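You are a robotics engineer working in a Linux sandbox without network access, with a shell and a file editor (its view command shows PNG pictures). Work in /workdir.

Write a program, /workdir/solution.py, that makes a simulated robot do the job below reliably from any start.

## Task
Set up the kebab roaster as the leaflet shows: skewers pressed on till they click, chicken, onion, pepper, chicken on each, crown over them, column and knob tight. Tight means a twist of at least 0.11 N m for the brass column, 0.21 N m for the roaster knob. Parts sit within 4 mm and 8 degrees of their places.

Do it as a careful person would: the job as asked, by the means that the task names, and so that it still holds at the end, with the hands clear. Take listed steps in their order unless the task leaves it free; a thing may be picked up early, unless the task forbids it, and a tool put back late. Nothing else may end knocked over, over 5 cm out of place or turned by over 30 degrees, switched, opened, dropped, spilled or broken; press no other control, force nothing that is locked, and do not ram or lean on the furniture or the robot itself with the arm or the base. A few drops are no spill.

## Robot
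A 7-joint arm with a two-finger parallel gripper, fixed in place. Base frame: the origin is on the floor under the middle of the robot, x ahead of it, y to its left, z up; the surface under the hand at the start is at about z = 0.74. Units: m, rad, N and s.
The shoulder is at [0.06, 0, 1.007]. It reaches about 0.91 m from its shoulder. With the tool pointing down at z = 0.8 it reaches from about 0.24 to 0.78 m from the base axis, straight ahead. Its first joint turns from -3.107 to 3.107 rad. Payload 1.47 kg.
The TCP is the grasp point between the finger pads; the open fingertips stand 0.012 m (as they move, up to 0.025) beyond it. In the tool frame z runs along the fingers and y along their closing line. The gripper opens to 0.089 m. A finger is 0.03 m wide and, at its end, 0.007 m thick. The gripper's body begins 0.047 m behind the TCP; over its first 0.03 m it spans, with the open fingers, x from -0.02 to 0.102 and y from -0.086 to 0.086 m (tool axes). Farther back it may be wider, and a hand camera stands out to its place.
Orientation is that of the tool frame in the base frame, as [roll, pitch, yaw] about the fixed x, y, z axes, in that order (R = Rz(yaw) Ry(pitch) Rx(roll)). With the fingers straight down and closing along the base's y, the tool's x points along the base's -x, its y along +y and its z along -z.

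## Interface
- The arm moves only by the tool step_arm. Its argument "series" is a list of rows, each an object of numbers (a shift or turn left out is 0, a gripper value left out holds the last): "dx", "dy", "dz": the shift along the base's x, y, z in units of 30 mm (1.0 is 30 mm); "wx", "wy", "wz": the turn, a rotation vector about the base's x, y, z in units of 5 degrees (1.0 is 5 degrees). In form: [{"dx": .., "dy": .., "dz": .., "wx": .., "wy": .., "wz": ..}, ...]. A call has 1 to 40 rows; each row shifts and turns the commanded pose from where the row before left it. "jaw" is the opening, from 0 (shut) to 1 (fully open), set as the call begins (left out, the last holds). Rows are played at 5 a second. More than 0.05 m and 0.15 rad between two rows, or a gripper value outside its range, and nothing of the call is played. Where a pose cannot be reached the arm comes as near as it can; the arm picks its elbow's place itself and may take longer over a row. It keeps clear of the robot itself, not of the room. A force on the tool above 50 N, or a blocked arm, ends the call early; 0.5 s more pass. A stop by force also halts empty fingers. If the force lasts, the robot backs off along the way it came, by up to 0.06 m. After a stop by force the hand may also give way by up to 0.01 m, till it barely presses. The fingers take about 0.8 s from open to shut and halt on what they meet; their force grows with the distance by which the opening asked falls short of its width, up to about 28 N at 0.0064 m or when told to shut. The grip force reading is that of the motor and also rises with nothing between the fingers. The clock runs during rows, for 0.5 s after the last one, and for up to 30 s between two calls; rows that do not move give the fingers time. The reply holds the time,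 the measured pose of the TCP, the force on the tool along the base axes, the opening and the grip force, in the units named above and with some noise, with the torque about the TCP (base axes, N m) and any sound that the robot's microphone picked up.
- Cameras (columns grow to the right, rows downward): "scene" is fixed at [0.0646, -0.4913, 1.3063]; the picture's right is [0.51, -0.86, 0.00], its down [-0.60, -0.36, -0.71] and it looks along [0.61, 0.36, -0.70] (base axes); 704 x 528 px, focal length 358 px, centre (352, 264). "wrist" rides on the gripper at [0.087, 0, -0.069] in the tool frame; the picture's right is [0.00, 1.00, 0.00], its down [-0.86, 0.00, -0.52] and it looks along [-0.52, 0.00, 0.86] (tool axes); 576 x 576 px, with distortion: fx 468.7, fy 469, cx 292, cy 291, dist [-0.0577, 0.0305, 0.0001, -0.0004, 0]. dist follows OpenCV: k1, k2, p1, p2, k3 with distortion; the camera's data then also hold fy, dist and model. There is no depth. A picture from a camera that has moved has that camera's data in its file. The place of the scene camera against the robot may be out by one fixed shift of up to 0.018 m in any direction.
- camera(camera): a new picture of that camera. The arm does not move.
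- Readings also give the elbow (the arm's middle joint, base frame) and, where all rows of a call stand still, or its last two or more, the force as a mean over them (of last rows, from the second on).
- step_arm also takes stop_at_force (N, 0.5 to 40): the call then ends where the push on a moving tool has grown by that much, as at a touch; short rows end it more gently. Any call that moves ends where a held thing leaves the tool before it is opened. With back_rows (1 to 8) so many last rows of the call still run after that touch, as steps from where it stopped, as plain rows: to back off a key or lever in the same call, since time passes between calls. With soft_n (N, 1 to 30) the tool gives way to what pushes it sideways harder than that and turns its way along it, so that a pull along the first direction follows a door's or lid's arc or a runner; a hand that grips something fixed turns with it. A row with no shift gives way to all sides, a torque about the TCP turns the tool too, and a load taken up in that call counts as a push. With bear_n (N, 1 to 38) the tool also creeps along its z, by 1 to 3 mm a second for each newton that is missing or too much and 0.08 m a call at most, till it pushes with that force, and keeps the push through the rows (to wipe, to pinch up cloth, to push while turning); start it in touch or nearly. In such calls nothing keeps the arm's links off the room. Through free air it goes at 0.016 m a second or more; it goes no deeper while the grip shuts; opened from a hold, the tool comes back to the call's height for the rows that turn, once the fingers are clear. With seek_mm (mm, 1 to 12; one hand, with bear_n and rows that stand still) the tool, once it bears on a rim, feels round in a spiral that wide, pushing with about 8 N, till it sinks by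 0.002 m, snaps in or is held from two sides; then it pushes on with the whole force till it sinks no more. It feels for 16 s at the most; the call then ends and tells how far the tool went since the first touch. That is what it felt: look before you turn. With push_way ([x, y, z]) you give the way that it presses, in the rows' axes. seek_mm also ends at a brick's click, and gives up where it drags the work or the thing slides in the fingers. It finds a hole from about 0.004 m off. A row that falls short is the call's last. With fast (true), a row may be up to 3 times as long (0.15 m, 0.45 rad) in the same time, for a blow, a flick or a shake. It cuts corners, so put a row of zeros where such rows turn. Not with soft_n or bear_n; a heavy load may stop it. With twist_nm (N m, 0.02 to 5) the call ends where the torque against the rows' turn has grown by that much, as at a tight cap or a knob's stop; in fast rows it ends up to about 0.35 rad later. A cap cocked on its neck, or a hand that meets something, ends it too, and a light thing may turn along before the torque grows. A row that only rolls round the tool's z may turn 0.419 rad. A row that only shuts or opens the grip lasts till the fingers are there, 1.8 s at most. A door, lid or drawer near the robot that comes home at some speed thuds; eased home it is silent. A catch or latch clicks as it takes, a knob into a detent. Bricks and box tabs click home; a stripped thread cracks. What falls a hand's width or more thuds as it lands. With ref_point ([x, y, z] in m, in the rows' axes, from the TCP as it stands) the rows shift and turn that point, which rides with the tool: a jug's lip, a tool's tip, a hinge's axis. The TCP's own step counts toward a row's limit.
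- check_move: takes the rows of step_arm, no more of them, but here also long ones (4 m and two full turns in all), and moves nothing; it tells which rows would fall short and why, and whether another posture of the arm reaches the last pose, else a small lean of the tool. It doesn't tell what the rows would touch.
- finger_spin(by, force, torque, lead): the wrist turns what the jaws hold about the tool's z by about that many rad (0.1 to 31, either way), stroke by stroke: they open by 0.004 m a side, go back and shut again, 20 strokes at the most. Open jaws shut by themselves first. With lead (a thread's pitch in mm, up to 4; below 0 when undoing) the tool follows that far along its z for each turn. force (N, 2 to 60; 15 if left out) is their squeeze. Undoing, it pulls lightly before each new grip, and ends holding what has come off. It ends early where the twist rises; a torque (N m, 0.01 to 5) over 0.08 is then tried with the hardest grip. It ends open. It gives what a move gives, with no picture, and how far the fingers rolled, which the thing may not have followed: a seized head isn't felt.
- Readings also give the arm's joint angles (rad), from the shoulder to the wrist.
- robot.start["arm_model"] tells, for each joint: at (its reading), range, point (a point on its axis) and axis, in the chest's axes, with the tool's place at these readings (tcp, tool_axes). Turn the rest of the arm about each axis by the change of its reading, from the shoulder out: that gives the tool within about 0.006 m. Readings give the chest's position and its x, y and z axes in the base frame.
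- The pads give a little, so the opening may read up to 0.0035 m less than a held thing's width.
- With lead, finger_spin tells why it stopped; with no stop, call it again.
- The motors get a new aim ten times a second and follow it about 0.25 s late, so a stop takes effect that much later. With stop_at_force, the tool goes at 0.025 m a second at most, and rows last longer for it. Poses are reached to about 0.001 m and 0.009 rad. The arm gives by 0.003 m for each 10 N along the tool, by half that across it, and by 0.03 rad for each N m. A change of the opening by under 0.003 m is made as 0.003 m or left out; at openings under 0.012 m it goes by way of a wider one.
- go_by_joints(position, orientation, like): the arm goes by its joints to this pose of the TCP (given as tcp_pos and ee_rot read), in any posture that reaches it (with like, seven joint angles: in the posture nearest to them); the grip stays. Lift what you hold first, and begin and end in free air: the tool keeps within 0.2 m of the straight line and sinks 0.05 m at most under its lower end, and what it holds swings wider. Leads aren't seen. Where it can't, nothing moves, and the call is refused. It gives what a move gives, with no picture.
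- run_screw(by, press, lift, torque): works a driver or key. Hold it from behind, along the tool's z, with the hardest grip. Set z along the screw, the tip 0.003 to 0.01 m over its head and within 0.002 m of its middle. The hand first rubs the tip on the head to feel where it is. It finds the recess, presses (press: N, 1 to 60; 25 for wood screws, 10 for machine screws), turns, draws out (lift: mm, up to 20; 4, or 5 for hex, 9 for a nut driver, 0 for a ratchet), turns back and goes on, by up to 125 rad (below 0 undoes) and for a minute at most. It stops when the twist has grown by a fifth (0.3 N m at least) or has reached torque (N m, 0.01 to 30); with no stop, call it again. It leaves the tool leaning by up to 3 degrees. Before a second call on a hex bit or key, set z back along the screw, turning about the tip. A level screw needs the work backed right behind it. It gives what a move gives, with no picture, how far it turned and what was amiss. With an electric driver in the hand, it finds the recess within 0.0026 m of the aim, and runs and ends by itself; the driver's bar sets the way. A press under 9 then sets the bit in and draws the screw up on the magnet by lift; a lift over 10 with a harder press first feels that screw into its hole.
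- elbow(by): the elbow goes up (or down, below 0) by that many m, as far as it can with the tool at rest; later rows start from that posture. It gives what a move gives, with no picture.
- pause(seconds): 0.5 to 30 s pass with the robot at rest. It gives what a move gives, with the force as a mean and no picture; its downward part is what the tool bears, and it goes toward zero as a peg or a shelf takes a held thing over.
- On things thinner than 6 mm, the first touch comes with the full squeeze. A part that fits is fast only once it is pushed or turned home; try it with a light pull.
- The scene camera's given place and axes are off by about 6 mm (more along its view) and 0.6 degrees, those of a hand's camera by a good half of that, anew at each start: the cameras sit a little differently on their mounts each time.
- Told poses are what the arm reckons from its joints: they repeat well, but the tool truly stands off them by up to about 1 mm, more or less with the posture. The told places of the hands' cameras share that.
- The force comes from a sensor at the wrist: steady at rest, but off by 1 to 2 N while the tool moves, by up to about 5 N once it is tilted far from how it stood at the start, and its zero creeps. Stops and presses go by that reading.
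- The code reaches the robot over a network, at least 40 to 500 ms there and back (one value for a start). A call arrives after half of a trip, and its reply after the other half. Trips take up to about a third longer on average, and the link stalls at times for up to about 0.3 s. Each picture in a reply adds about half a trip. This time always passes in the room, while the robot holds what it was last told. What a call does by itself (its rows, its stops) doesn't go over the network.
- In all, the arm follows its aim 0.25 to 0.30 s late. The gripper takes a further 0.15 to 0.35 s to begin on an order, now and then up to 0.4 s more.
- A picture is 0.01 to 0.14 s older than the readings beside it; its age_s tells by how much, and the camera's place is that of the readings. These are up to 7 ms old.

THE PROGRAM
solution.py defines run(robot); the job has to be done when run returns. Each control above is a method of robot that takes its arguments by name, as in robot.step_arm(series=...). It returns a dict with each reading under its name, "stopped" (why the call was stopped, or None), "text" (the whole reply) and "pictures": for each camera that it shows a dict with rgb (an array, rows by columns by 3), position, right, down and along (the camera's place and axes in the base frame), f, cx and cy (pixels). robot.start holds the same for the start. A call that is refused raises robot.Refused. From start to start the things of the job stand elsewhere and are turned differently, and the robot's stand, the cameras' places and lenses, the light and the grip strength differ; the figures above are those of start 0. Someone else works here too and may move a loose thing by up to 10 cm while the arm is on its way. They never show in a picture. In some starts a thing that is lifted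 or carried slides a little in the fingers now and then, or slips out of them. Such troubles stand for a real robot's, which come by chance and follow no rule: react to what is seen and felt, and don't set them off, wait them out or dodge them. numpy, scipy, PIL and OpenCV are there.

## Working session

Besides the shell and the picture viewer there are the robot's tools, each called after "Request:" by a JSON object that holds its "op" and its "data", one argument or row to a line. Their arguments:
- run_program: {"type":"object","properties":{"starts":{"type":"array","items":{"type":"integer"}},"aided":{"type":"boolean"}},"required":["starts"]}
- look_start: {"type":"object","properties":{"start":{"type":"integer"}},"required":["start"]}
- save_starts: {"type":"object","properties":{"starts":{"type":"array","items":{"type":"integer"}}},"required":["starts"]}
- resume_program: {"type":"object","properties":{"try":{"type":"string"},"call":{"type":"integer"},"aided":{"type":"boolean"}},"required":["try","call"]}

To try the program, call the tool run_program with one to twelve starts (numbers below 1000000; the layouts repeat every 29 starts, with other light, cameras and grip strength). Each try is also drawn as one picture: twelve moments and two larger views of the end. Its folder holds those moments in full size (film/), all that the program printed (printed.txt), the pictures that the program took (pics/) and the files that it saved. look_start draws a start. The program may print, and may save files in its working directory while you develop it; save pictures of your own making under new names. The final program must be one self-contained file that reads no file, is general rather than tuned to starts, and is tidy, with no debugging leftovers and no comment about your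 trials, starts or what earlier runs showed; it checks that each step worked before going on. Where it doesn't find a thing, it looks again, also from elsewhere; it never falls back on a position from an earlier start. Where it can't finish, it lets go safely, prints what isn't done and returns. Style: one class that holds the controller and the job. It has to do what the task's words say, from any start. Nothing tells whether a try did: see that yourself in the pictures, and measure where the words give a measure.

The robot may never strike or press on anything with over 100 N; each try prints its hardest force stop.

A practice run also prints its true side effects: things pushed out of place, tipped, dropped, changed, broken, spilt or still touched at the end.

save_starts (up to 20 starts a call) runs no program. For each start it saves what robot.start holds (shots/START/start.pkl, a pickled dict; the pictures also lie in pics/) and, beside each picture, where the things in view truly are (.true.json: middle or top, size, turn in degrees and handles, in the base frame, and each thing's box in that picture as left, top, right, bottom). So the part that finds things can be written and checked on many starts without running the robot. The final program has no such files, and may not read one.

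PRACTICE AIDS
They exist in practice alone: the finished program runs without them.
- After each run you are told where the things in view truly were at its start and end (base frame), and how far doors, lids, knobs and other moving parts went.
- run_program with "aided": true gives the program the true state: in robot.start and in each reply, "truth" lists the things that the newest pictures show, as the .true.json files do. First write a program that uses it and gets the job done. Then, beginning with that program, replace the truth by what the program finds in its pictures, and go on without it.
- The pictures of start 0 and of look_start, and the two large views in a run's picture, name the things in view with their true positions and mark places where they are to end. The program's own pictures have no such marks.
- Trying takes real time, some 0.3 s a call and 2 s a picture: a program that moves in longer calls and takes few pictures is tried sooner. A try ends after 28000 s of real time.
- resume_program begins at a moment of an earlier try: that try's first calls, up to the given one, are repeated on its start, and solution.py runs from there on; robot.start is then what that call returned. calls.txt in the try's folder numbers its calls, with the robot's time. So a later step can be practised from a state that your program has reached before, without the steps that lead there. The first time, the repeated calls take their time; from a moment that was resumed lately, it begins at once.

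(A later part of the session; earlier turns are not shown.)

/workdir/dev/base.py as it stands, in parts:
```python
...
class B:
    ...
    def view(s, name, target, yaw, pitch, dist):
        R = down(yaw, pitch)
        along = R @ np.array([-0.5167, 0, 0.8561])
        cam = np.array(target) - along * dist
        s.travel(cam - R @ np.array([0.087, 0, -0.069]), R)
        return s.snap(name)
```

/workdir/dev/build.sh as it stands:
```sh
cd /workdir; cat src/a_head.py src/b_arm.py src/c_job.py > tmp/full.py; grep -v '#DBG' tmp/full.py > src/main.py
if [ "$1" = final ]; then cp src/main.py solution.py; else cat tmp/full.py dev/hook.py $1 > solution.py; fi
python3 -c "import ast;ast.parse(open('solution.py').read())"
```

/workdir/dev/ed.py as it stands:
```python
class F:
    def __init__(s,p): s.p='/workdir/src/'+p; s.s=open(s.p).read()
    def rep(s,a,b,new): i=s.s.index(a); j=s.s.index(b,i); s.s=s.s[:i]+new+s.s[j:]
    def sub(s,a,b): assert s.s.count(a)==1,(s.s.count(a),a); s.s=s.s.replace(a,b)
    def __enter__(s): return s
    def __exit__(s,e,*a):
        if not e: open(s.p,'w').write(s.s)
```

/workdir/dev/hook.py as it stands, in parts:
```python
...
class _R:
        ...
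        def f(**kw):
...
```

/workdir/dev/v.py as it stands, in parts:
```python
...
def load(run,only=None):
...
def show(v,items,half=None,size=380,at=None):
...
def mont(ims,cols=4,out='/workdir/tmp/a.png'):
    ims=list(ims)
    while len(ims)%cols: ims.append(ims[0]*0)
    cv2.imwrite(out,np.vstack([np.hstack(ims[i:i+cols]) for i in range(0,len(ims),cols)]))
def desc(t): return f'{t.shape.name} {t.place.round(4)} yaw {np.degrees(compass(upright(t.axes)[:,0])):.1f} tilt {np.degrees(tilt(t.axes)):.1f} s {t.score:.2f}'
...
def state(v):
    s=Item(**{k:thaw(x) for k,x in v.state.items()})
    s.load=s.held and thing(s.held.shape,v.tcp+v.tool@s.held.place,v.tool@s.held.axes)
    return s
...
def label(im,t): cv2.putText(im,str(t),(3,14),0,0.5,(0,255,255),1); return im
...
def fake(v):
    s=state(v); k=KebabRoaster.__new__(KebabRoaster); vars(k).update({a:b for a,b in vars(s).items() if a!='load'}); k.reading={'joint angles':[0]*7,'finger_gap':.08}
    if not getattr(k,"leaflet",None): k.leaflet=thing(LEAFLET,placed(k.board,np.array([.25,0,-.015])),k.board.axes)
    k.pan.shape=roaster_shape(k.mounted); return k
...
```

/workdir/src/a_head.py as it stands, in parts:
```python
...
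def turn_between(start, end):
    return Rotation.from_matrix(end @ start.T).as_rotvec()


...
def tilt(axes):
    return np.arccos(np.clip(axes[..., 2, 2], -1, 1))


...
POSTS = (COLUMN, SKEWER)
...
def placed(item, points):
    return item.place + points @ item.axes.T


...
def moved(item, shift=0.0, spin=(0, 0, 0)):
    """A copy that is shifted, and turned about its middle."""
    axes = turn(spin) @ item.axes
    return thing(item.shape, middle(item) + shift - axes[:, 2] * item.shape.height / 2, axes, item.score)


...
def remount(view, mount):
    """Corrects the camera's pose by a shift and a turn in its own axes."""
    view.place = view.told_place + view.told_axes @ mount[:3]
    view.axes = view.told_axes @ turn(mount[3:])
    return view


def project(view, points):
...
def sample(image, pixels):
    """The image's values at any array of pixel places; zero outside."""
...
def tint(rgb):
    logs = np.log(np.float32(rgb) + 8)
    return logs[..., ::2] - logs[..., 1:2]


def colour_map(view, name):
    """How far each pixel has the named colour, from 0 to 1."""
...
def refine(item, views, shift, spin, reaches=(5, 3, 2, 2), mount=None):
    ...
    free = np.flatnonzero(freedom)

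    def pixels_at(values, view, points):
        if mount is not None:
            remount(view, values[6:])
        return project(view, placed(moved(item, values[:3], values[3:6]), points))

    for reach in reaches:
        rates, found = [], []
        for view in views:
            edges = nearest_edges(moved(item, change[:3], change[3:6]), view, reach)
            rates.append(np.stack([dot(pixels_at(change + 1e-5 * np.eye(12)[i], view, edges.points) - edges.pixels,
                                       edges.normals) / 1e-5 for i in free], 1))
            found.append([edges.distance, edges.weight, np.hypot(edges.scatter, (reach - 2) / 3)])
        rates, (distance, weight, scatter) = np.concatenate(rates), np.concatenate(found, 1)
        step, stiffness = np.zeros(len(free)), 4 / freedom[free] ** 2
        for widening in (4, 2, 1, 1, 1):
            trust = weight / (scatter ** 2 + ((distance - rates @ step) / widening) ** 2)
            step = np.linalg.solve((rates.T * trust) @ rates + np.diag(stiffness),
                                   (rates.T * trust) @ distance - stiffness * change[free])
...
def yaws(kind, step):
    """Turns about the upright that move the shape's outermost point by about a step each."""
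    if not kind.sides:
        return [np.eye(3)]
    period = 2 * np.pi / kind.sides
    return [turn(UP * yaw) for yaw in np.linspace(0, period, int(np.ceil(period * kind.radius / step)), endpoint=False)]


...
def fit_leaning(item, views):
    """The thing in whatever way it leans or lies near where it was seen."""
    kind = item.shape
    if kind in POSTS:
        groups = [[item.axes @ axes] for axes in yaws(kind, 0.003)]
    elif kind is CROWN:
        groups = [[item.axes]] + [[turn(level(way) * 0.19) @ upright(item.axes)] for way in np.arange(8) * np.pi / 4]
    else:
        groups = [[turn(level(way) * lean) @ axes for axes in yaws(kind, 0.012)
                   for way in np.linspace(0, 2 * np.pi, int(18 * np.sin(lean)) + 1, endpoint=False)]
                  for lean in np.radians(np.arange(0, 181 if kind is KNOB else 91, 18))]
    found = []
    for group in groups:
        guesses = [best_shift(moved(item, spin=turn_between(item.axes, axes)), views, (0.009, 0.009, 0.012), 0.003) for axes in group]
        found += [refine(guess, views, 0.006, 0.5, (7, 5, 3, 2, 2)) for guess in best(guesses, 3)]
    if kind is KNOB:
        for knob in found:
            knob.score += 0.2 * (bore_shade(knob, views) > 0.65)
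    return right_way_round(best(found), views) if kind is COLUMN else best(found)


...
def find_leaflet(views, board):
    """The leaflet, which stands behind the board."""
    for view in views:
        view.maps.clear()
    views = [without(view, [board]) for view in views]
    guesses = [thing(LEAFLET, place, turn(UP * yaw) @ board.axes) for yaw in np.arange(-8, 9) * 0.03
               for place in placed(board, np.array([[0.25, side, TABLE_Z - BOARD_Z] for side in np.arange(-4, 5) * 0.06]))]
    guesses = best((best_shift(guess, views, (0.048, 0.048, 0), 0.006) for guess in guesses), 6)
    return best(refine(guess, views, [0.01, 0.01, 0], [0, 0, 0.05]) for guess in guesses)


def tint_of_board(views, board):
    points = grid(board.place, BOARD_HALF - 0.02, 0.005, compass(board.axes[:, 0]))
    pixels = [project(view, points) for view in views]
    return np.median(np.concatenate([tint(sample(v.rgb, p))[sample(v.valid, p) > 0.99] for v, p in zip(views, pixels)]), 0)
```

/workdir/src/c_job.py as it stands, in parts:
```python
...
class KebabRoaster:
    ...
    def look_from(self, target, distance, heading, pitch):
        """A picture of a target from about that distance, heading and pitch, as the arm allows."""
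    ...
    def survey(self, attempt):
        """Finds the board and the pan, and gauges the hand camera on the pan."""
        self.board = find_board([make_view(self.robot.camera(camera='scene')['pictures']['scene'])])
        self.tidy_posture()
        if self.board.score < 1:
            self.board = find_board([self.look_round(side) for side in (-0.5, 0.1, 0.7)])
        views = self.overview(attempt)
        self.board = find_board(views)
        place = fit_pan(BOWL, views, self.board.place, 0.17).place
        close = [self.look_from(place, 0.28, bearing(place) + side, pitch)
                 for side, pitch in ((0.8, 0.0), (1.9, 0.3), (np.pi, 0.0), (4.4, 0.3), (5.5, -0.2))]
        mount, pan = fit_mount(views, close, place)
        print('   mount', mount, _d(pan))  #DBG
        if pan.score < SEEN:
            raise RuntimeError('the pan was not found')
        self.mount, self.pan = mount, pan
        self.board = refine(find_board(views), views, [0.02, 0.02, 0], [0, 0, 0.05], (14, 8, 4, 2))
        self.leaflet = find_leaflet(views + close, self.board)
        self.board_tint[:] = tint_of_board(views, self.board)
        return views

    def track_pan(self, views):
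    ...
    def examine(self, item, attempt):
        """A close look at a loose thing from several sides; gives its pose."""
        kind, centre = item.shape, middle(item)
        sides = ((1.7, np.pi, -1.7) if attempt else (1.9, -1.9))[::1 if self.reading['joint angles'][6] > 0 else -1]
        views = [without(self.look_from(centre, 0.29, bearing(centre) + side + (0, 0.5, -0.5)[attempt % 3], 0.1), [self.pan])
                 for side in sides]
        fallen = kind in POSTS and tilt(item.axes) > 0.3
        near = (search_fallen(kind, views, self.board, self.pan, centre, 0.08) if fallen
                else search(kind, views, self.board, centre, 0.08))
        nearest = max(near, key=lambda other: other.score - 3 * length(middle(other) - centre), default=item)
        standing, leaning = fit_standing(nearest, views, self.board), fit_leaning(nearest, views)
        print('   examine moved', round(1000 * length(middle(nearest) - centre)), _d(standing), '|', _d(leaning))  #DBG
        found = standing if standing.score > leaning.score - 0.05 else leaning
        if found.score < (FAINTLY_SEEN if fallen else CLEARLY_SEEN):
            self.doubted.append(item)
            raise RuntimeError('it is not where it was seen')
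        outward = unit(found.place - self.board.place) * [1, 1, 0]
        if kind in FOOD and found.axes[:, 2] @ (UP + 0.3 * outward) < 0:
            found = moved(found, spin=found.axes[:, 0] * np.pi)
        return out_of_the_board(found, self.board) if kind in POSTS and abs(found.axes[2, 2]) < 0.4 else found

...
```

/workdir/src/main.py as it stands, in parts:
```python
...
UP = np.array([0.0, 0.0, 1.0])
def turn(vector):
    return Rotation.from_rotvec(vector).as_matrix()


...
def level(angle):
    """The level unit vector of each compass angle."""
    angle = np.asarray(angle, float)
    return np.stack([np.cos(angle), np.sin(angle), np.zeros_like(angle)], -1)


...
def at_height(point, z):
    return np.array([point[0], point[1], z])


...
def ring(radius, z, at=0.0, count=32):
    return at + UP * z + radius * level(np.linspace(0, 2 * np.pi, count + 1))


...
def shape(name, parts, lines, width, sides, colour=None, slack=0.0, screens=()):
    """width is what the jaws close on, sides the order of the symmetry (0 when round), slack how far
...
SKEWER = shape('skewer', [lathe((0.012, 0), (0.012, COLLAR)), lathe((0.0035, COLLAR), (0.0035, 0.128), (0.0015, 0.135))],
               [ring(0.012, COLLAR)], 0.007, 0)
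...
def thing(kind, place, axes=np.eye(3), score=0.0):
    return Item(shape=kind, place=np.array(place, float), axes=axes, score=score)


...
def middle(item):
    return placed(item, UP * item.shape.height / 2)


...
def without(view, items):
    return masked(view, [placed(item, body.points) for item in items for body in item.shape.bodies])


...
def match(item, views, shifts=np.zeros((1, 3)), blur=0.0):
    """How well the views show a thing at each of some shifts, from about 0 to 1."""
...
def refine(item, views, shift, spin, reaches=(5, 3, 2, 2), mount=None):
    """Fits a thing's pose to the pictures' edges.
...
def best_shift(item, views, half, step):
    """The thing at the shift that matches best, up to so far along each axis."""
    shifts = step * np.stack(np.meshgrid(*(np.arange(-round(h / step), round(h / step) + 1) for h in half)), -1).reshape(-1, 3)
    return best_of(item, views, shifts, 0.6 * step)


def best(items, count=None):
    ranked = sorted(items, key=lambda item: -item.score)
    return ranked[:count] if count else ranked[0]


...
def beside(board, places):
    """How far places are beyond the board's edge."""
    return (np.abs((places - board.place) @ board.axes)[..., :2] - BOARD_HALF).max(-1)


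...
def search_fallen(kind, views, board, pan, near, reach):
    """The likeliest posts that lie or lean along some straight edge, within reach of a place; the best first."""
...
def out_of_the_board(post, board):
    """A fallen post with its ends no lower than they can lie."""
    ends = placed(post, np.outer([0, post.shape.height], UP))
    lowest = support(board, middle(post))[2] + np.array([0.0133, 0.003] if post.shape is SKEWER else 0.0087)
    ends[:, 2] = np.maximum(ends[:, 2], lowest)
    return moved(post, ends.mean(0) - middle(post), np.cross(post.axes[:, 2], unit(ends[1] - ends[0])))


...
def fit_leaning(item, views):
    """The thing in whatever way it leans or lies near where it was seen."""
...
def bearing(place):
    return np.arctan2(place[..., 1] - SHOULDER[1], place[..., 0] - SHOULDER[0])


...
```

```bash
cd /workdir && grep -E "^STEP|^DROP|^SAG|examine moved|again|stock skewer|Setback|look<grasp|choose" runs/021_start232/printed.txt | sed -n 8,75p | cut -c1-170 | sed 's/ camera camera=wrist taken//'; grep -n "look<look_from<examine" runs/021_start232/printed.txt | cut -d' ' -f1 | cut -d'#' -f2 | tr '\n' ' '
```

```text
STEP skewer [0.     0.065  0.0056] real 470
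   examine moved 1 skewer [ 0.4236 -0.2856  0.754 ] yaw -4 tilt 0.0 s 0.55 | skewer [ 0.4234 -0.2855  0.7547] yaw -11 tilt 0.3 s 0.59
   choose 0.0 [ 0.424 -0.286  0.844  1.505  0.     0.023  0.013]
#56 look<grasp<fetch
   again [ 0.3724 -0.0126] 0.52
   choose 0.05 [ 0.533 -0.08   0.852  3.142 -0.002  0.021  0.031]
DROP skewer 1 21
Setback with the skewer: it is not between the fingers.
   stock skewer 3 [0.53 0.47 0.33 0.31 0.25]
   examine moved 0 skewer [ 0.3486 -0.2871  0.754 ] yaw 9 tilt 0.0 s 0.58 | skewer [ 0.3486 -0.2869  0.7539] yaw 11 tilt 0.1 s 0.58
   choose 0.0 [ 0.349 -0.287  0.844  1.558  0.     0.023  0.025]
#83 look<grasp<fetch
   again [ 0.6244 -0.3096] 0.56
   choose 0.05 [ 0.534 -0.079  0.852  3.142  0.003  0.021  0.032]
STEP skewer [-0.0563 -0.0325  0.0056] real 649
   examine moved 1 skewer [ 0.4986 -0.2841  0.754 ] yaw -3 tilt 0.0 s 0.60 | skewer [ 0.4983 -0.2841  0.7543] yaw -6 tilt 0.3 s 0.60
   choose 0.02 [ 0.499 -0.284  0.844  1.177  0.     0.023  0.013]
#110 look<grasp<fetch
   again [ 0.3718 -0.4295] 0.58
SAG 0.023
   examine moved 0 skewer [ 0.4984 -0.284   0.754 ] yaw -8 tilt 0.0 s 0.60 | skewer [ 0.4981 -0.2839  0.7543] yaw -11 tilt 0.3 s 0.59
   choose 0.0 [ 0.498 -0.284  0.844  3.701  0.     0.023  0.027]
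#127 look<grasp<fetch
   again [-0.2989 -0.1392] 0.6
   choose 0.05 [ 0.434 -0.025  0.851  5.236  0.     0.021  0.031]
DROP skewer 0 20
Setback with the skewer: it is not between the fingers.
   stock skewer 2 [0.37 0.28 0.25 0.22]
   examine moved 6 skewer [ 0.4809 -0.3758  0.754 ] yaw -8 tilt 0.0 s 0.03 | skewer [ 0.4872 -0.2966  0.7674] yaw 10 tilt 91.5 s 0.30
   choose 4.16 [ 0.493 -0.369  0.785  1.655  0.7    0.023  0.048]
#155 look<grasp<fetch
   again [1.3445 0.6971] 0.19
   choose 0.47 [ 0.509 -0.375  0.827  0.698 -0.893  0.021  0.06 ]
Setback with the skewer: it is not between the fingers.
   stock skewer 2 [0.39 0.3  0.28 0.23]
   examine moved 8 skewer [ 0.508  -0.4406  0.754 ] yaw -3 tilt 0.0 s 0.06 | skewer [ 0.5092 -0.5041  0.7407] yaw -118 tilt 84.0 s 0.34
   choose 5.0 [ 0.505 -0.434  0.785  4.78   0.45   0.023  0.011]
#182 look<grasp<fetch
   again [-0.1952 -0.4227] 0.05
Setback with the skewer: it has been moved.
   stock skewer 2 [0.4  0.25 0.23 0.23]
   examine moved 30 skewer [ 0.4906 -0.4246  0.754 ] yaw -5 tilt 0.0 s 0.04 | skewer [ 0.5062 -0.5069  0.7491] yaw -158 tilt 80.9 s 0.26
   choose 4.03 [ 0.504 -0.437  0.785  4.748  0.5    0.023  0.034]
#206 look<grasp<fetch
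   again [-0.1737 -0.297 ] 0.04
Setback with the skewer: it has been moved.
   stock skewer 2 [0.37 0.29 0.25 0.23]
   examine moved 54 skewer [ 0.4938 -0.4566  0.754 ] yaw -4 tilt 0.0 s 0.05 | skewer [ 0.5045 -0.5065  0.7456] yaw -162 tilt 84.2 s 0.23
Setback with the skewer: it is not where it was seen.
   stock skewer 2 [0.35 0.31 0.27 0.22]
   examine moved 51 skewer [ 0.4878 -0.4022  0.754 ] yaw -2 tilt 0.0 s 0.03 | skewer [ 0.4952 -0.3223  0.7676] yaw -171 tilt 93.7 s 0.36
   choose 4.68 [ 0.501 -0.394  0.785  1.647  0.6    0.023  0.058]
#250 look<grasp<fetch
   again [1.0577 0.5318] 0.3
   choose 0.53 [ 0.541 -0.342  0.825  0.698 -1.037  0.021  0.059]
   examine moved 1 skewer [ 0.5251 -0.3557  0.754 ] yaw -3 tilt 0.0 s 0.63 | skewer [ 0.5248 -0.3555  0.7542] yaw 7 tilt 0.3 s 0.65
   choose 0.0 [ 0.525 -0.356  0.844  3.269  0.     0.023  0.076]
#267 look<grasp<fetch
   again [-0.2995  0.2367] 0.61
   choose 0.06 [ 0.434 -0.024  0.852  5.236 -0.002  0.021  0.032]
STEP skewer [ 0.0563 -0.0325  0.0056] real 1460
   examine moved 9 skewer [ 0.3065 -0.4866  0.754 ] yaw 4 tilt 0.0 s 0.01 | skewer [ 0.2526 -0.4955  0.7747] yaw -73 tilt 105.2 s 0.22
Setback with the skewer: it is not where it was seen.
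   stock skewer 1 [0.33 0.29 0.26]
   examine moved 6 skewer [ 0.4244 -0.2865  0.754 ] yaw -5 tilt 0.0 s 0.14 | skewer [ 0.4262 -0.2862  0.7599] yaw 3 tilt 1.8 s 0.24
Setback with the skewer: it is not where it was seen.
   stock skewer 1 [0.25 0.22 0.22]
   examine moved 47 skewer [ 0.262  -0.2051  0.739 ] yaw 1 tilt 0.0 s 0.08 | skewer [ 0.2663 -0.1281  0.7718] yaw -174 tilt 87.6 s 0.16
24 26 51 53 76 78 80 105 107 122 124 148 150 152 175 177 179 199 201 203 223 225 227 243 245 247 260 262 264 293 295 305 307 309 321 323 327 335 337 339 349 351 353 363 365 367 377 379 381 
```

```bash
cd /workdir/dev && cat > t.py <<'EOF'
from v import *
run='021_start232'; ims=[]
V=load(run,[305,307,309]); s=state(V[0])
it=thing(SKEWER,[.4244,-.2865,.754]); le=fit_leaning(it,V); print(desc(le))
G=[]
for lean in (0.1,0.2,0.3):
  for way in np.arange(8)*np.pi/4:
    G.append(best_shift(thing(SKEWER,it.place+UP*.004,turn(level(way)*lean)),V,(.009,.009,.009),.003))
b=best(refine(g,V,.006,.5,(7,5,3,2,2)) for g in best(G,4)); print(desc(b),middle(b))
ims+=[show(v,[le,b],.09,330) for v in V]
V2=load(run,[175,177,179,182]); s=state(V2[0])
near=search_fallen(SKEWER,V2[:3],s.board,s.pan,np.array([.508,-.44,.76]),.08); le=fit_leaning(near[0],V2[:3]); o=out_of_the_board(le,s.board); print(desc(le),desc(o),beside(s.board,le.place))
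ims+=[ims[0]*0]+[show(v,[le,o],.09,330) for v in V2]
mont(ims,4)
EOF
python3 t.py
```

```text
skewer [ 0.4254 -0.2862  0.7599] yaw 4.7 tilt 3.5 s 0.25
skewer [ 0.4234 -0.285   0.7604] yaw -3.8 tilt 13.1 s 0.57 [ 0.4365 -0.293   0.8262]
skewer [ 0.5051 -0.5051  0.7454] yaw -157.9 tilt 83.1 s 0.31 skewer [ 0.5051 -0.5055  0.7673] yaw -157.9 tilt 92.4 s 0.31 0.0037589497490075896
```

View /workdir/tmp/a.png

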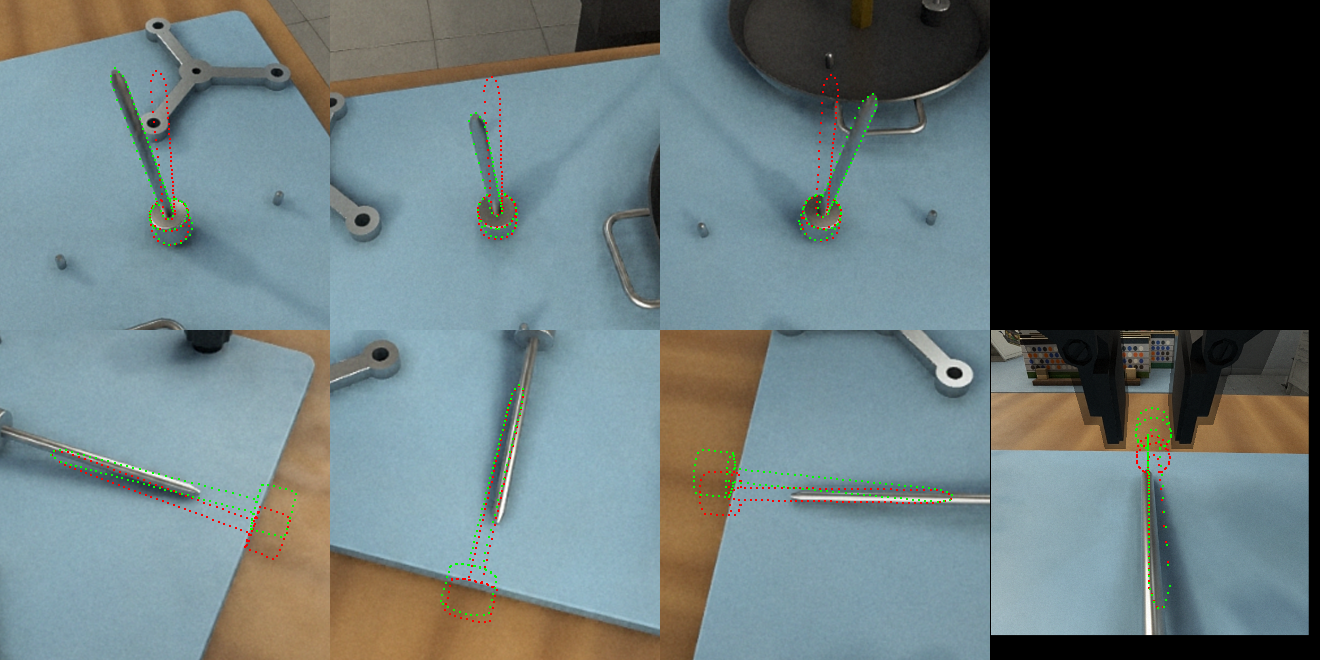

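```bash
cd /workdir/dev; cat > t.py <<'EOF'
from v import *
FOOT=shape('foot',SKEWER.parts[:1],SKEWER.lines+[ring(.012,0),ring(.003,0)],0,0,screens=SKEWER.parts[1:])
def stocks(run):
    out=[];last=[]
    for l in open(f'/workdir/runs/{run}/printed.txt'):
        m=re.match(r'#(\d+) look<look_from<overview',l)
        if m: last=(last+[int(m[1])])[-3:]
        m=re.match(r' +stock skewer (\d) \[(.*)\]',l)
        if m and float(m[2].split()[int(m[1])-1])<.45: out.append(last)
    return out
for run,mx in [('021_start232',4),('021_start235',2),('021_start237',2),('021_start247',2),('021_start252',2),('021_start260',2)]:
    for calls in stocks(run)[:mx]:
        V=load(run,calls); k=fake(V[0])
        if not k.pan: continue
        V=[without(v,[k.pan,k.leaflet]+[i for i in k.loose if i.shape is not SKEWER]) for v in V]
        F=search_fallen(SKEWER,V,k.board,k.pan,k.board.place,.6)
        print(run[-3:],calls,' | '.join(f'{middle(i)[:2].round(2)} {i.score:.2f} {best_shift(thing(FOOT,i.place,i.axes),V,(.004,.004,.004),.001).score:.2f}' for i in F[:4]),flush=True)
EOF
timeout 570 python3 t.py
```

```text
232 [70, 72, 74] [ 0.32 -0.34] 0.37 0.25 | [ 0.27 -0.02] 0.31 0.13 | [ 0.26 -0.19] 0.26 0.05 | [ 0.43 -0.34] 0.25 0.21
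232 [142, 144, 146] [ 0.49 -0.36] 0.37 0.23 | [ 0.27 -0.19] 0.25 0.11 | [ 0.56 -0.01] 0.22 0.05 | [ 0.58 -0.11] 0.21 0.07
232 [167, 169, 171] [ 0.5  -0.44] 0.40 0.12 | [ 0.27 -0.15] 0.23 0.10 | [ 0.27 -0.3 ] 0.22 0.06 | [0.52 0.02] 0.21 0.03
232 [193, 195, 197] [ 0.5  -0.44] 0.42 0.18 | [ 0.32 -0.5 ] 0.26 0.26 | [ 0.26 -0.3 ] 0.22 0.08 | [ 0.26 -0.21] 0.21 0.07
235 [141, 145, 147] [0.54 0.08] 0.43 0.32 | [0.44 0.49] 0.23 0.02 | [0.3  0.36] 0.23 0.03 | [0.34 0.28] 0.21 0.02
235 [204, 206, 208] [0.65 0.3 ] 0.38 0.22 | [0.54 0.09] 0.38 0.27 | [0.43 0.49] 0.23 0.05
237 [159, 161, 163] [0.76 0.18] 0.44 0.18 | [0.26 0.46] 0.27 0.07 | [ 0.39 -0.14] 0.23 0.14 | [0.38 0.04] 0.22 0.02
237 [203, 205, 207] [0.75 0.18] 0.42 0.14 | [0.25 0.47] 0.31 0.14 | [ 0.43 -0.19] 0.24 0.10 | [ 0.26 -0.48] 0.24 0.13
252 [114, 116, 118] [-0.    0.45] 0.33 0.16 | [0.09 0.35] 0.25 0.10 | [ 0.56 -0.12] 0.23 0.10 | [0.5  0.36] 0.22 0.05
252 [175, 177, 179] [-0.    0.45] 0.32 0.14 | [0.06 0.38] 0.24 0.13 | [ 0.57 -0.13] 0.21 0.06 | [0.49 0.38] 0.20 0.05
260 [260, 262, 266] [0.61 0.21] 0.42 0.28 | [ 0.51 -0.07] 0.25 0.24 | [0.36 0.49] 0.22 0.05 | [0.32 0.26] 0.20 0.03
```

```bash
cd /workdir && a=$(grep -n "the hand met something" runs/021_start237/printed.txt | cut -d: -f1); sed -n "$((a-36)),$((a+30))p" runs/021_start237/printed.txt | cut -c1-260 | sed -E 's/\|mF\[[^]]*\]//; s/\|T\[[^]]*\]//; s/series=[0-9]+//; s/ camera camera=wrist taken//' | grep -v -E "travel<look|stock [^s]" | head -50
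```

```text
#197 look<look_from<seen_at
   pan [-0.1607 -0.148 ] [-0.001] 0.47
   CONFIRM skewer [ 0.1  0.  -0.5] 0.58
STEP skewer [ 0.0563 -0.0325  0.0056] real 936
#199 look<look_from<examine
#201 look<look_from<examine
   examine moved 41 skewer [0.7383 0.1536 0.739 ] yaw -2 tilt 0.0 s 0.08 | skewer [0.7383 0.0828 0.7488] yaw -36 tilt 92.1 s 0.22
Setback with the skewer: it is not where it was seen.
#203 look<look_from<overview
#205 look<look_from<overview
#207 look<look_from<overview
   pan [0.1101 0.4839] [0.0003] 0.61
   stock skewer 1 [0.33 0.31 0.29]
#208 tidy_posture<travel   t650.8|[0.4546,-0.3533,1.162]|F[0.1,1.1,0.6]|gap0.0884|gf0.1|q[1.236,-0.627,-1.611,1.293,-0.218,1.609,-1.189]
#209 swing_to<tidy_posture<travel go_by_joints position=[0.433, -0.333, 1.162] like=[-0.729, 0.143, 0.0, 1.304, 0.0, 1.695, -1.189] orientation=[3.142, 0.0, 0.46] t654.0|[0.4323,-0.3333,1.1613]|F[0.1,0.5,0.2]|gap0.0884|gf0.0|q[-0.707,0.141,-0
#211 look<look_from<examine
#213 look<look_from<examine
#215 look<look_from<examine
   examine moved 15 skewer [0.7409 0.173  0.739 ] yaw -3 tilt 0.0 s 0.08 | skewer [0.7703 0.2516 0.746 ] yaw 53 tilt 90.9 s 0.26
   choose 6.37 [0.758 0.186 0.768 1.389 0.15  0.023 0.012]
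#216 travel<grasp   jaw=0.259 t676.1|[0.7096,0.1816,0.9444]|F[0.3,1.0,0.5]|gap0.0231|gf0.1|q[0.293,0.721,-0.11,1.098,0.222,1.276,1.901]
#217 travel<grasp   stop_at_force=8 t683.5|[0.7591,0.1865,0.8121]|F[0.0,0.7,0.5]|gap0.0231|gf0.0|q[0.262,1.098,-0.094,0.813,0.239,1.183,1.885]|stopped in row 5: the force on the tool changed by as much as was asked; the commanded pose
Setback with the skewer: the hand met something.
#218 rise<free_hand<mount_part   t684.9|[0.7589,0.1856,0.843]|F[0.2,0.5,0.3]|gap0.0231|gf0.0|q[0.26,1.065,-0.098,0.787,0.234,1.239,1.894]
#220 look<look_from<overview
#222 look<look_from<overview
#224 look<look_from<overview
   pan [0.4065 0.1351] [0.0006] 0.6
   stock skewer 1 [0.37 0.28 0.24]
#225 tidy_posture<travel   t727.6|[0.4581,-0.3546,1.2026]|F[-0.8,-0.3,-0.2]|gap0.0888|gf0.0|q[0.625,-0.34,-1.103,1.642,-0.4,1.215,0.222]
#226 swing_to<tidy_posture<travel go_by_joints position=[0.433, -0.332, 1.202] like=[-0.727, 0.22, 0.0, 1.077, 0.0, 1.844, 0.222] orientation=[3.142, 0.0, -0.949] t730.3|[0.4334,-0.3328,1.2015]|F[-0.2,0.1,-0.2]|gap0.0888|gf0.0|q[-0.714,0.21
#228 look<look_from<examine
#230 look<look_from<examine
#232 look<look_from<examine
   examine moved 3 skewer [ 0.4323 -0.1922  0.754 ] yaw -3 tilt 0.0 s 0.61 | skewer [ 0.4326 -0.1921  0.7538] yaw -2 tilt 0.3 s 0.61
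   choose 0.0 [ 0.432 -0.192  0.844  3.441  0.     0.023  0.043]
#233 travel<grasp   jaw=0.259 t748.2|[0.4322,-0.1913,0.944]|F[0.1,0.4,0.1]|gap0.0228|gf0.0|q[-0.52,-0.145,0.044,2.267,0.005,1.018,-0.777]
#234 travel<grasp   stop_at_force=8 t752.3|[0.432,-0.1915,0.8743]|F[-0.1,0.4,0.8]|gap0.0228|gf0.0|q[-0.513,-0.038,0.038,2.372,0.0,0.806,-0.773]
#235 look<grasp<fetch
   again [ 0.1899 -0.1075] 0.6
#236 rise<lower<grasp   stop_at_force=8 t755.0|[0.4323,-0.1917,0.8443]|F[-0.4,0.5,0.4]|gap0.0228|gf0.1|q[-0.511,0.024,0.037,2.402,-0.003,0.716,-0.77]
#237 set_gap<close_on<grasp   jaw=0.0 t756.7|[0.4322,-0.1916,0.8443]|F[-0.4,0.4,0.4]|gap0.0069|gf27.7|q[-0.511,0.023,0.037,2.402,-0.003,0.716,-0.77]
```

```bash
cd /workdir/dev; cat > t.py <<'EOF'
from v import *
run='021_start237'
V=load(run,[203,205,207]); k=fake(V[0]); it=thing(SKEWER,[.4323,-.1922,.754])
W=[without(v,[k.pan,k.leaflet]) for v in V]
ims=[show(v,[it,k.leaflet],None,400) for v in W]
print([match(it,[v]).round(2) for v in W],match(it,W),desc(k.leaflet))
V=load(run,[211,213,215]); f=search_fallen(SKEWER,V,k.board,k.pan,np.array([.755,.185,.745]),.08)
ims+=[show(v,[f[0],k.leaflet],None,400) for v in V]
mont(ims,3)
EOF
python3 t.py
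```

```text
[array([0.]), array([0.3]), array([0.22])] [0.2955] leaflet [ 0.7093 -0.0759  0.739 ] yaw -10.6 tilt 0.0 s 0.30
```

View /workdir/tmp/a.png

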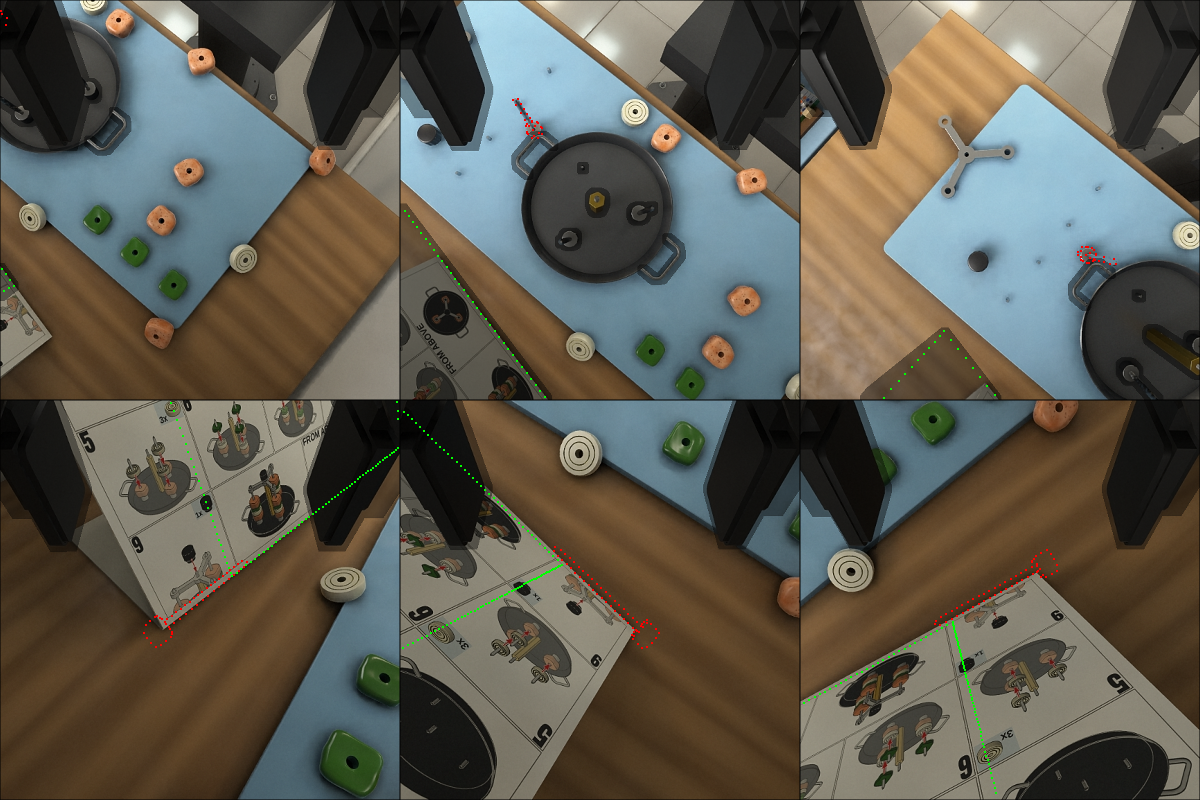

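```bash
cd /workdir/dev; cat > e.py <<'EOF'
from ed import F
with F('a_head.py') as f:
    f.sub('''    """The leaflet, which stands behind the board."""''','''    """The leaflet, which stands behind the board: its foot by the edges, its ends by the colour."""''')
    f.sub('''    return best(refine(guess, views, [0.01, 0.01, 0], [0, 0, 0.05]) for guess in guesses)


def tint_of''','''    leaflet = best(refine(guess, views, [0.01, 0.01, 0], [0, 0, 0.05]) for guess in guesses)
    strip = placed(leaflet, np.array([[0.006, side, 0.01] for side in np.arange(-45, 46) * 0.01]))
    votes = sum(sample(view.valid - 2 * colour_map(view, 'wood'), project(view, strip)) for view in views)
    shifts = np.arange(-24, 25) * 0.01
    paper = np.convolve(np.clip(votes, -1, 1), np.ones(43), 'valid') - 20 * np.abs(shifts)
    return moved(leaflet, leaflet.axes[:, 1] * shifts[paper.argmax()])


def tint_of''')
    f.sub('''    if kind in POSTS:
        groups = [[item.axes @ axes] for axes in yaws(kind, 0.003)]
''','''    if kind in POSTS:
        leans = [turn(level(way) * lean) for lean in (0.1, 0.2, 0.3) for way in np.arange(10) * np.pi / 5 if tilt(item.axes) < 0.3]
        groups = [[lean @ item.axes @ axes for lean in [np.eye(3)] + leans] for axes in yaws(kind, 0.003)]
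''')
    f.sub('''    found = []
    for group in groups:
        guesses = [best_shift(moved(item, spin=turn_between(item.axes, axes)), views, (0.009, 0.009, 0.012), 0.003) for axes in group]
''','''    found, pivot = [], 0 if kind in POSTS else kind.height / 2
    for group in groups:
        guesses = [best_shift(thing(kind, item.place + (item.axes - axes)[:, 2] * pivot, axes), views, (0.009, 0.009, 0.012), 0.003)
                   for axes in group]
''')
with F('c_job.py') as f:
    f.sub('''        self.leaflet = find_leaflet(views + close, self.board)
        self.board_tint[:] = tint_of_board(views, self.board)
''','''        self.board_tint[:] = tint_of_board(views, self.board)
        self.leaflet = find_leaflet(views + close, self.board)
''')
    f.sub('''        views = [without(self.look_from(centre, 0.29, bearing(centre) + side + (0, 0.5, -0.5)[attempt % 3], 0.1), [self.pan])
                 for side in sides]
''','''        heading = bearing(centre) + (0, 0.5, -0.5)[attempt % 3]
        views = [without(self.look_from(centre, 0.29, heading + side, 0.1), [self.pan, self.leaflet]) for side in sides]
''')
EOF
python3 e.py && cd .. && sh dev/build.sh final && cd dev && cat > t.py <<'EOF'
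from v import *
import resource
ims=[]
for p in sorted(glob.glob('/workdir/runs/02[01]*/printed.txt')):
    run=p.split('/')[-2]; calls=[]
    for l in open(p):
        m=re.match(r'#(\d+) look<look_from',l)
        if m: calls.append(int(m[1]))
    V=load(run,calls[:9]); s=state(V[-1]); m=V[-1].mount; t=V[-1].board_tint; V=V[:8]
    for v in V: remount(v,m); v.board_tint=t
    L=find_leaflet(V,s.board)
    g=placed(L,np.stack(np.meshgrid(np.arange(-.06,.05,.002)[::-1],np.arange(-.4,.4,.002),indexing='ij'),-1)@np.array([[1,0,0],[0,1,0]]))
    acc=sum(sample(np.float32(v.rgb)*v.valid[...,None],project(v,g)) for v in V)/(1e-3+sum(sample(v.valid,project(v,g)) for v in V))[...,None]
    im=np.uint8(acc.clip(0,255))[...,::-1].copy(); im[:,[95,305]]=(0,0,255); im[24,::6]=(0,255,0)
    ims.append(label(im,f'{run[-3:]} {(L.place-s.leaflet.place)@L.axes[:,1]:.2f}'))
mont(ims,3); print(resource.getrusage(0).ru_maxrss//1024)
EOF
timeout 570 python3 t.py
```

```text
389
```

View /workdir/tmp/a.png

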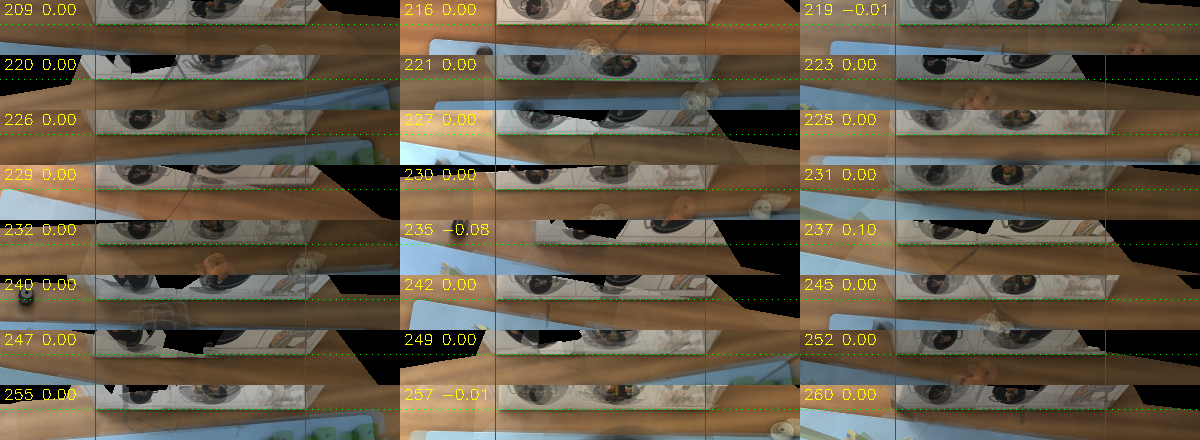

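```bash
cd /workdir/dev && cat > e.py <<'EOF'
from ed import F
with F('a_head.py') as f:
    f.rep('''    strip = placed(leaflet,''','''    paper = np.convolve''','''    strips = placed(leaflet, np.array([[[0.006, side, 0.01], [-0.012, side, 0]] for side in np.arange(-45, 46) * 0.01]))
    votes, shifts = 0, np.arange(-24, 25) * 0.01
    for view in views:
        pixels = project(view, strips)
        on_sheet, in_front = (tint(sample(view.rgb, pixels)) @ [1, -1]).T
        votes += np.clip((in_front - on_sheet) / 0.2 - 1, -1, 1) * sample(view.valid, pixels).min(1)
''')
EOF
python3 e.py && cd .. && sh dev/build.sh final && cd dev && timeout 570 python3 t.py
```

```text
287
```

View /workdir/tmp/a.png

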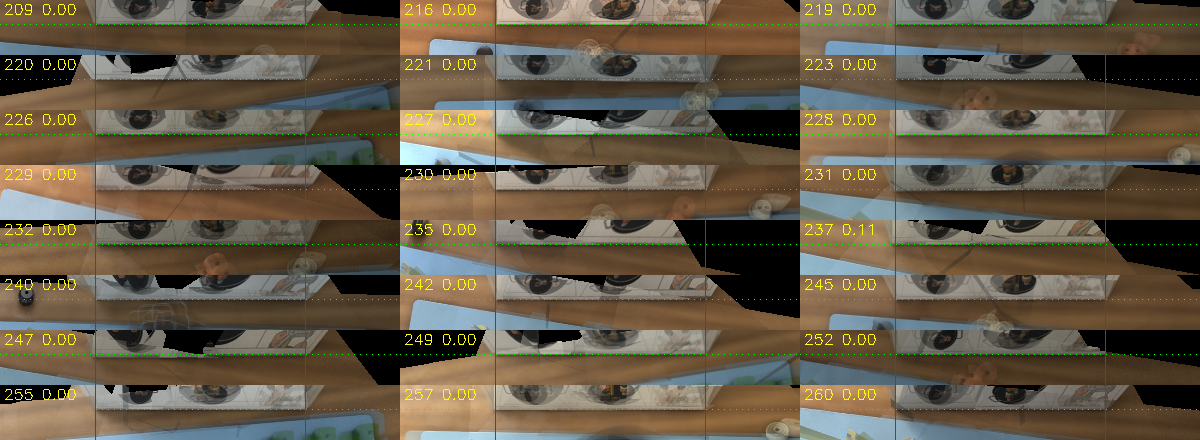

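```bash
cd /workdir/dev; cat > t.py <<'EOF'
from v import *
FOOT=shape('foot',SKEWER.parts[:1],SKEWER.lines+[ring(.012,0),ring(.003,0)],0,0,screens=SKEWER.parts[1:])
def ex(run):
    out=[];last=[]
    for l in open(f'/workdir/runs/{run}/printed.txt'):
        m=re.match(r'#(\d+) look<look_from<examine',l)
        if m: last.append(int(m[1]))
        if l.startswith('   examine moved'):
            m=re.match(r' +examine moved \d+ skewer \[(.*?)\].*tilt (\S+) s (\S+)$',l)
            if m and float(m[2])>30: out.append((last,np.array(m[1].split(),float),float(m[3])))
            last=[]
    return out
for run in sys.argv[1:]:
    for calls,pl,sc in ex(run)[:9]:
        V=load(run,calls); k=fake(V[0]); V=[without(v,[k.pan]) for v in V]
        F=search_fallen(SKEWER,V,k.board,k.pan,at_height(pl,.76),.08)
        print(run[-3:],calls[0],sc,' | '.join(f'{i.place[:2].round(2)} {i.score:.2f} {best_shift(thing(FOOT,i.place,i.axes),V,(.005,.005,.005),.001).score:.2f}' for i in F[:2]),flush=True)
EOF
(timeout 570 python3 t.py 021_start232 021_start237 > ../tmp/o1.txt &  timeout 570 python3 t.py 021_start235 021_start247 021_start260 020_start230 > ../tmp/o2.txt; wait); cat ../tmp/o1.txt ../tmp/o2.txt
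```

```text
232 148 0.3 [ 0.49 -0.3 ] 0.32 0.24
232 175 0.34 [ 0.5  -0.51] 0.39 0.09 | [ 0.66 -0.49] 0.24 0.02
232 199 0.26 [ 0.51 -0.51] 0.38 0.09 | [ 0.64 -0.49] 0.17 -0.02
232 223 0.23 [ 0.5  -0.32] 0.32 0.30 | [ 0.38 -0.5 ] 0.19 0.04
232 243 0.36 [ 0.5  -0.32] 0.38 0.33
232 293 0.22 [ 0.25 -0.5 ] 0.26 0.13 | [ 0.39 -0.51] 0.20 0.07
232 321 0.16 [ 0.26 -0.08] 0.31 0.06 | [ 0.26 -0.21] 0.21 0.07
232 335 0.11 [ 0.27 -0.06] 0.27 0.07 | [0.28 0.01] 0.21 0.04
232 349 0.16 [ 0.43 -0.28] 0.16 0.19
237 199 0.22 [0.74 0.07] 0.28 -0.03 | [0.75 0.13] 0.20 0.15
237 211 0.26 [ 0.72 -0.  ] 0.28 0.03 | [0.76 0.25] 0.26 0.04
235 212 0.37 [0.49 0.11] 0.37 0.35 | [0.67 0.03] 0.23 0.02
235 262 0.45 [0.61 0.28] 0.44 0.43
235 277 0.39 [0.23 0.43] 0.39 0.33
260 268 0.42 [0.56 0.26] 0.43 0.41
230 195 0.41 [ 0.51 -0.36] 0.43 0.41
230 210 0.44 [ 0.38 -0.34] 0.44 0.40
```

```bash
cd /workdir && grep -E "^STEP|^DROP|^SAG|examine moved|again|stock column|Setback|choose|held|SLID" runs/021_start257/printed.txt | head -30 | cut -c1-170
```

```text
STEP column [0.     0.     0.0056] real 1
   stock column 1 [0.6  0.15 0.14]
   examine moved 1 column [ 0.6652 -0.1345  0.754 ] yaw -0 tilt 0.0 s 0.61 | column [ 0.6654 -0.1347  0.7548] yaw -0 tilt 0.2 s 0.64
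   choose 0.0 [ 0.665 -0.134  0.862  2.086  0.     0.034  0.026]
   again [-0.155  0.528] 0.56
SAG 0.02
   held [  0.5   0.  108. ] [-0. -0.] 0.00 | [  3.4   0.1 109.4] [ 0.  -0.2] 0.35
   SLID swung [  1.3   0.1 126.7] [-0.2 -0.2] 0.57
   examine moved 1 column [ 0.6652 -0.1344  0.754 ] yaw -1 tilt 0.0 s 0.63 | column [ 0.6652 -0.1346  0.7547] yaw -1 tilt 0.2 s 0.64
   choose 0.01 [ 0.665 -0.134  0.862  4.174  0.     0.034  0.03 ]
   again [-0.3452 -0.0316] 0.56
   held [ -0.5  -0.  108.1] [0.1 0. ] 0.00 | [ -0.5   0.3 108.1] [ 0.1 -0.4] 0.58
   choose 0.0 [ 0.612  0.057  0.87   4.538 -0.002  0.032  0.074]
DROP column 1 12
Setback with the column: it is not between the fingers.
   stock column 1 [0.46 0.17 0.16]
   examine moved 25 column [ 0.6631 -0.1347  0.754 ] yaw 41 tilt 0.0 s 0.22 | column [ 0.6645 -0.1349  0.7547] yaw 29 tilt 3.6 s 0.29
Setback with the column: it is not where it was seen.
   stock column 1 [0.35 0.11 0.11]
   examine moved 23 column [ 0.6644 -0.1338  0.754 ] yaw 32 tilt 0.0 s 0.13 | column [ 0.666  -0.1353  0.7606] yaw 46 tilt 1.9 s 0.18
Setback with the column: it is not where it was seen.
   stock column 1 [0.25 0.13 0.13]
   examine moved 1 knob [ 0.6116 -0.2216  0.754 ] yaw -3 tilt 0.0 s 0.67 | knob [ 0.6115 -0.2215  0.7535] yaw 3 tilt 0.3 s 0.68
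   choose 0.01 [ 0.612 -0.222  0.785  1.52   0.     0.047  0.019]
   again [-0.2131 -0.2131] 0.56
   choose 0.32 [ 0.585 -0.235  0.785  1.396 -0.002  0.045  0.039]
   examine moved 3 column [ 0.6605 -0.1613  0.754 ] yaw 44 tilt 0.0 s 0.20 | column [ 0.6655 -0.1342  0.7602] yaw -15 tilt 13.7 s 0.56
   choose 0.12 [ 0.661 -0.16   0.865 -1.754 -0.25   0.034  0.021]
   again [-0.3798 -0.0365] 0.5
   held [ -0.2   0.  108.3] [ 0.1 -0. ] 0.00 | [ -0.1   0.3 108.4] [ 0.1 -0.3] 0.54
```

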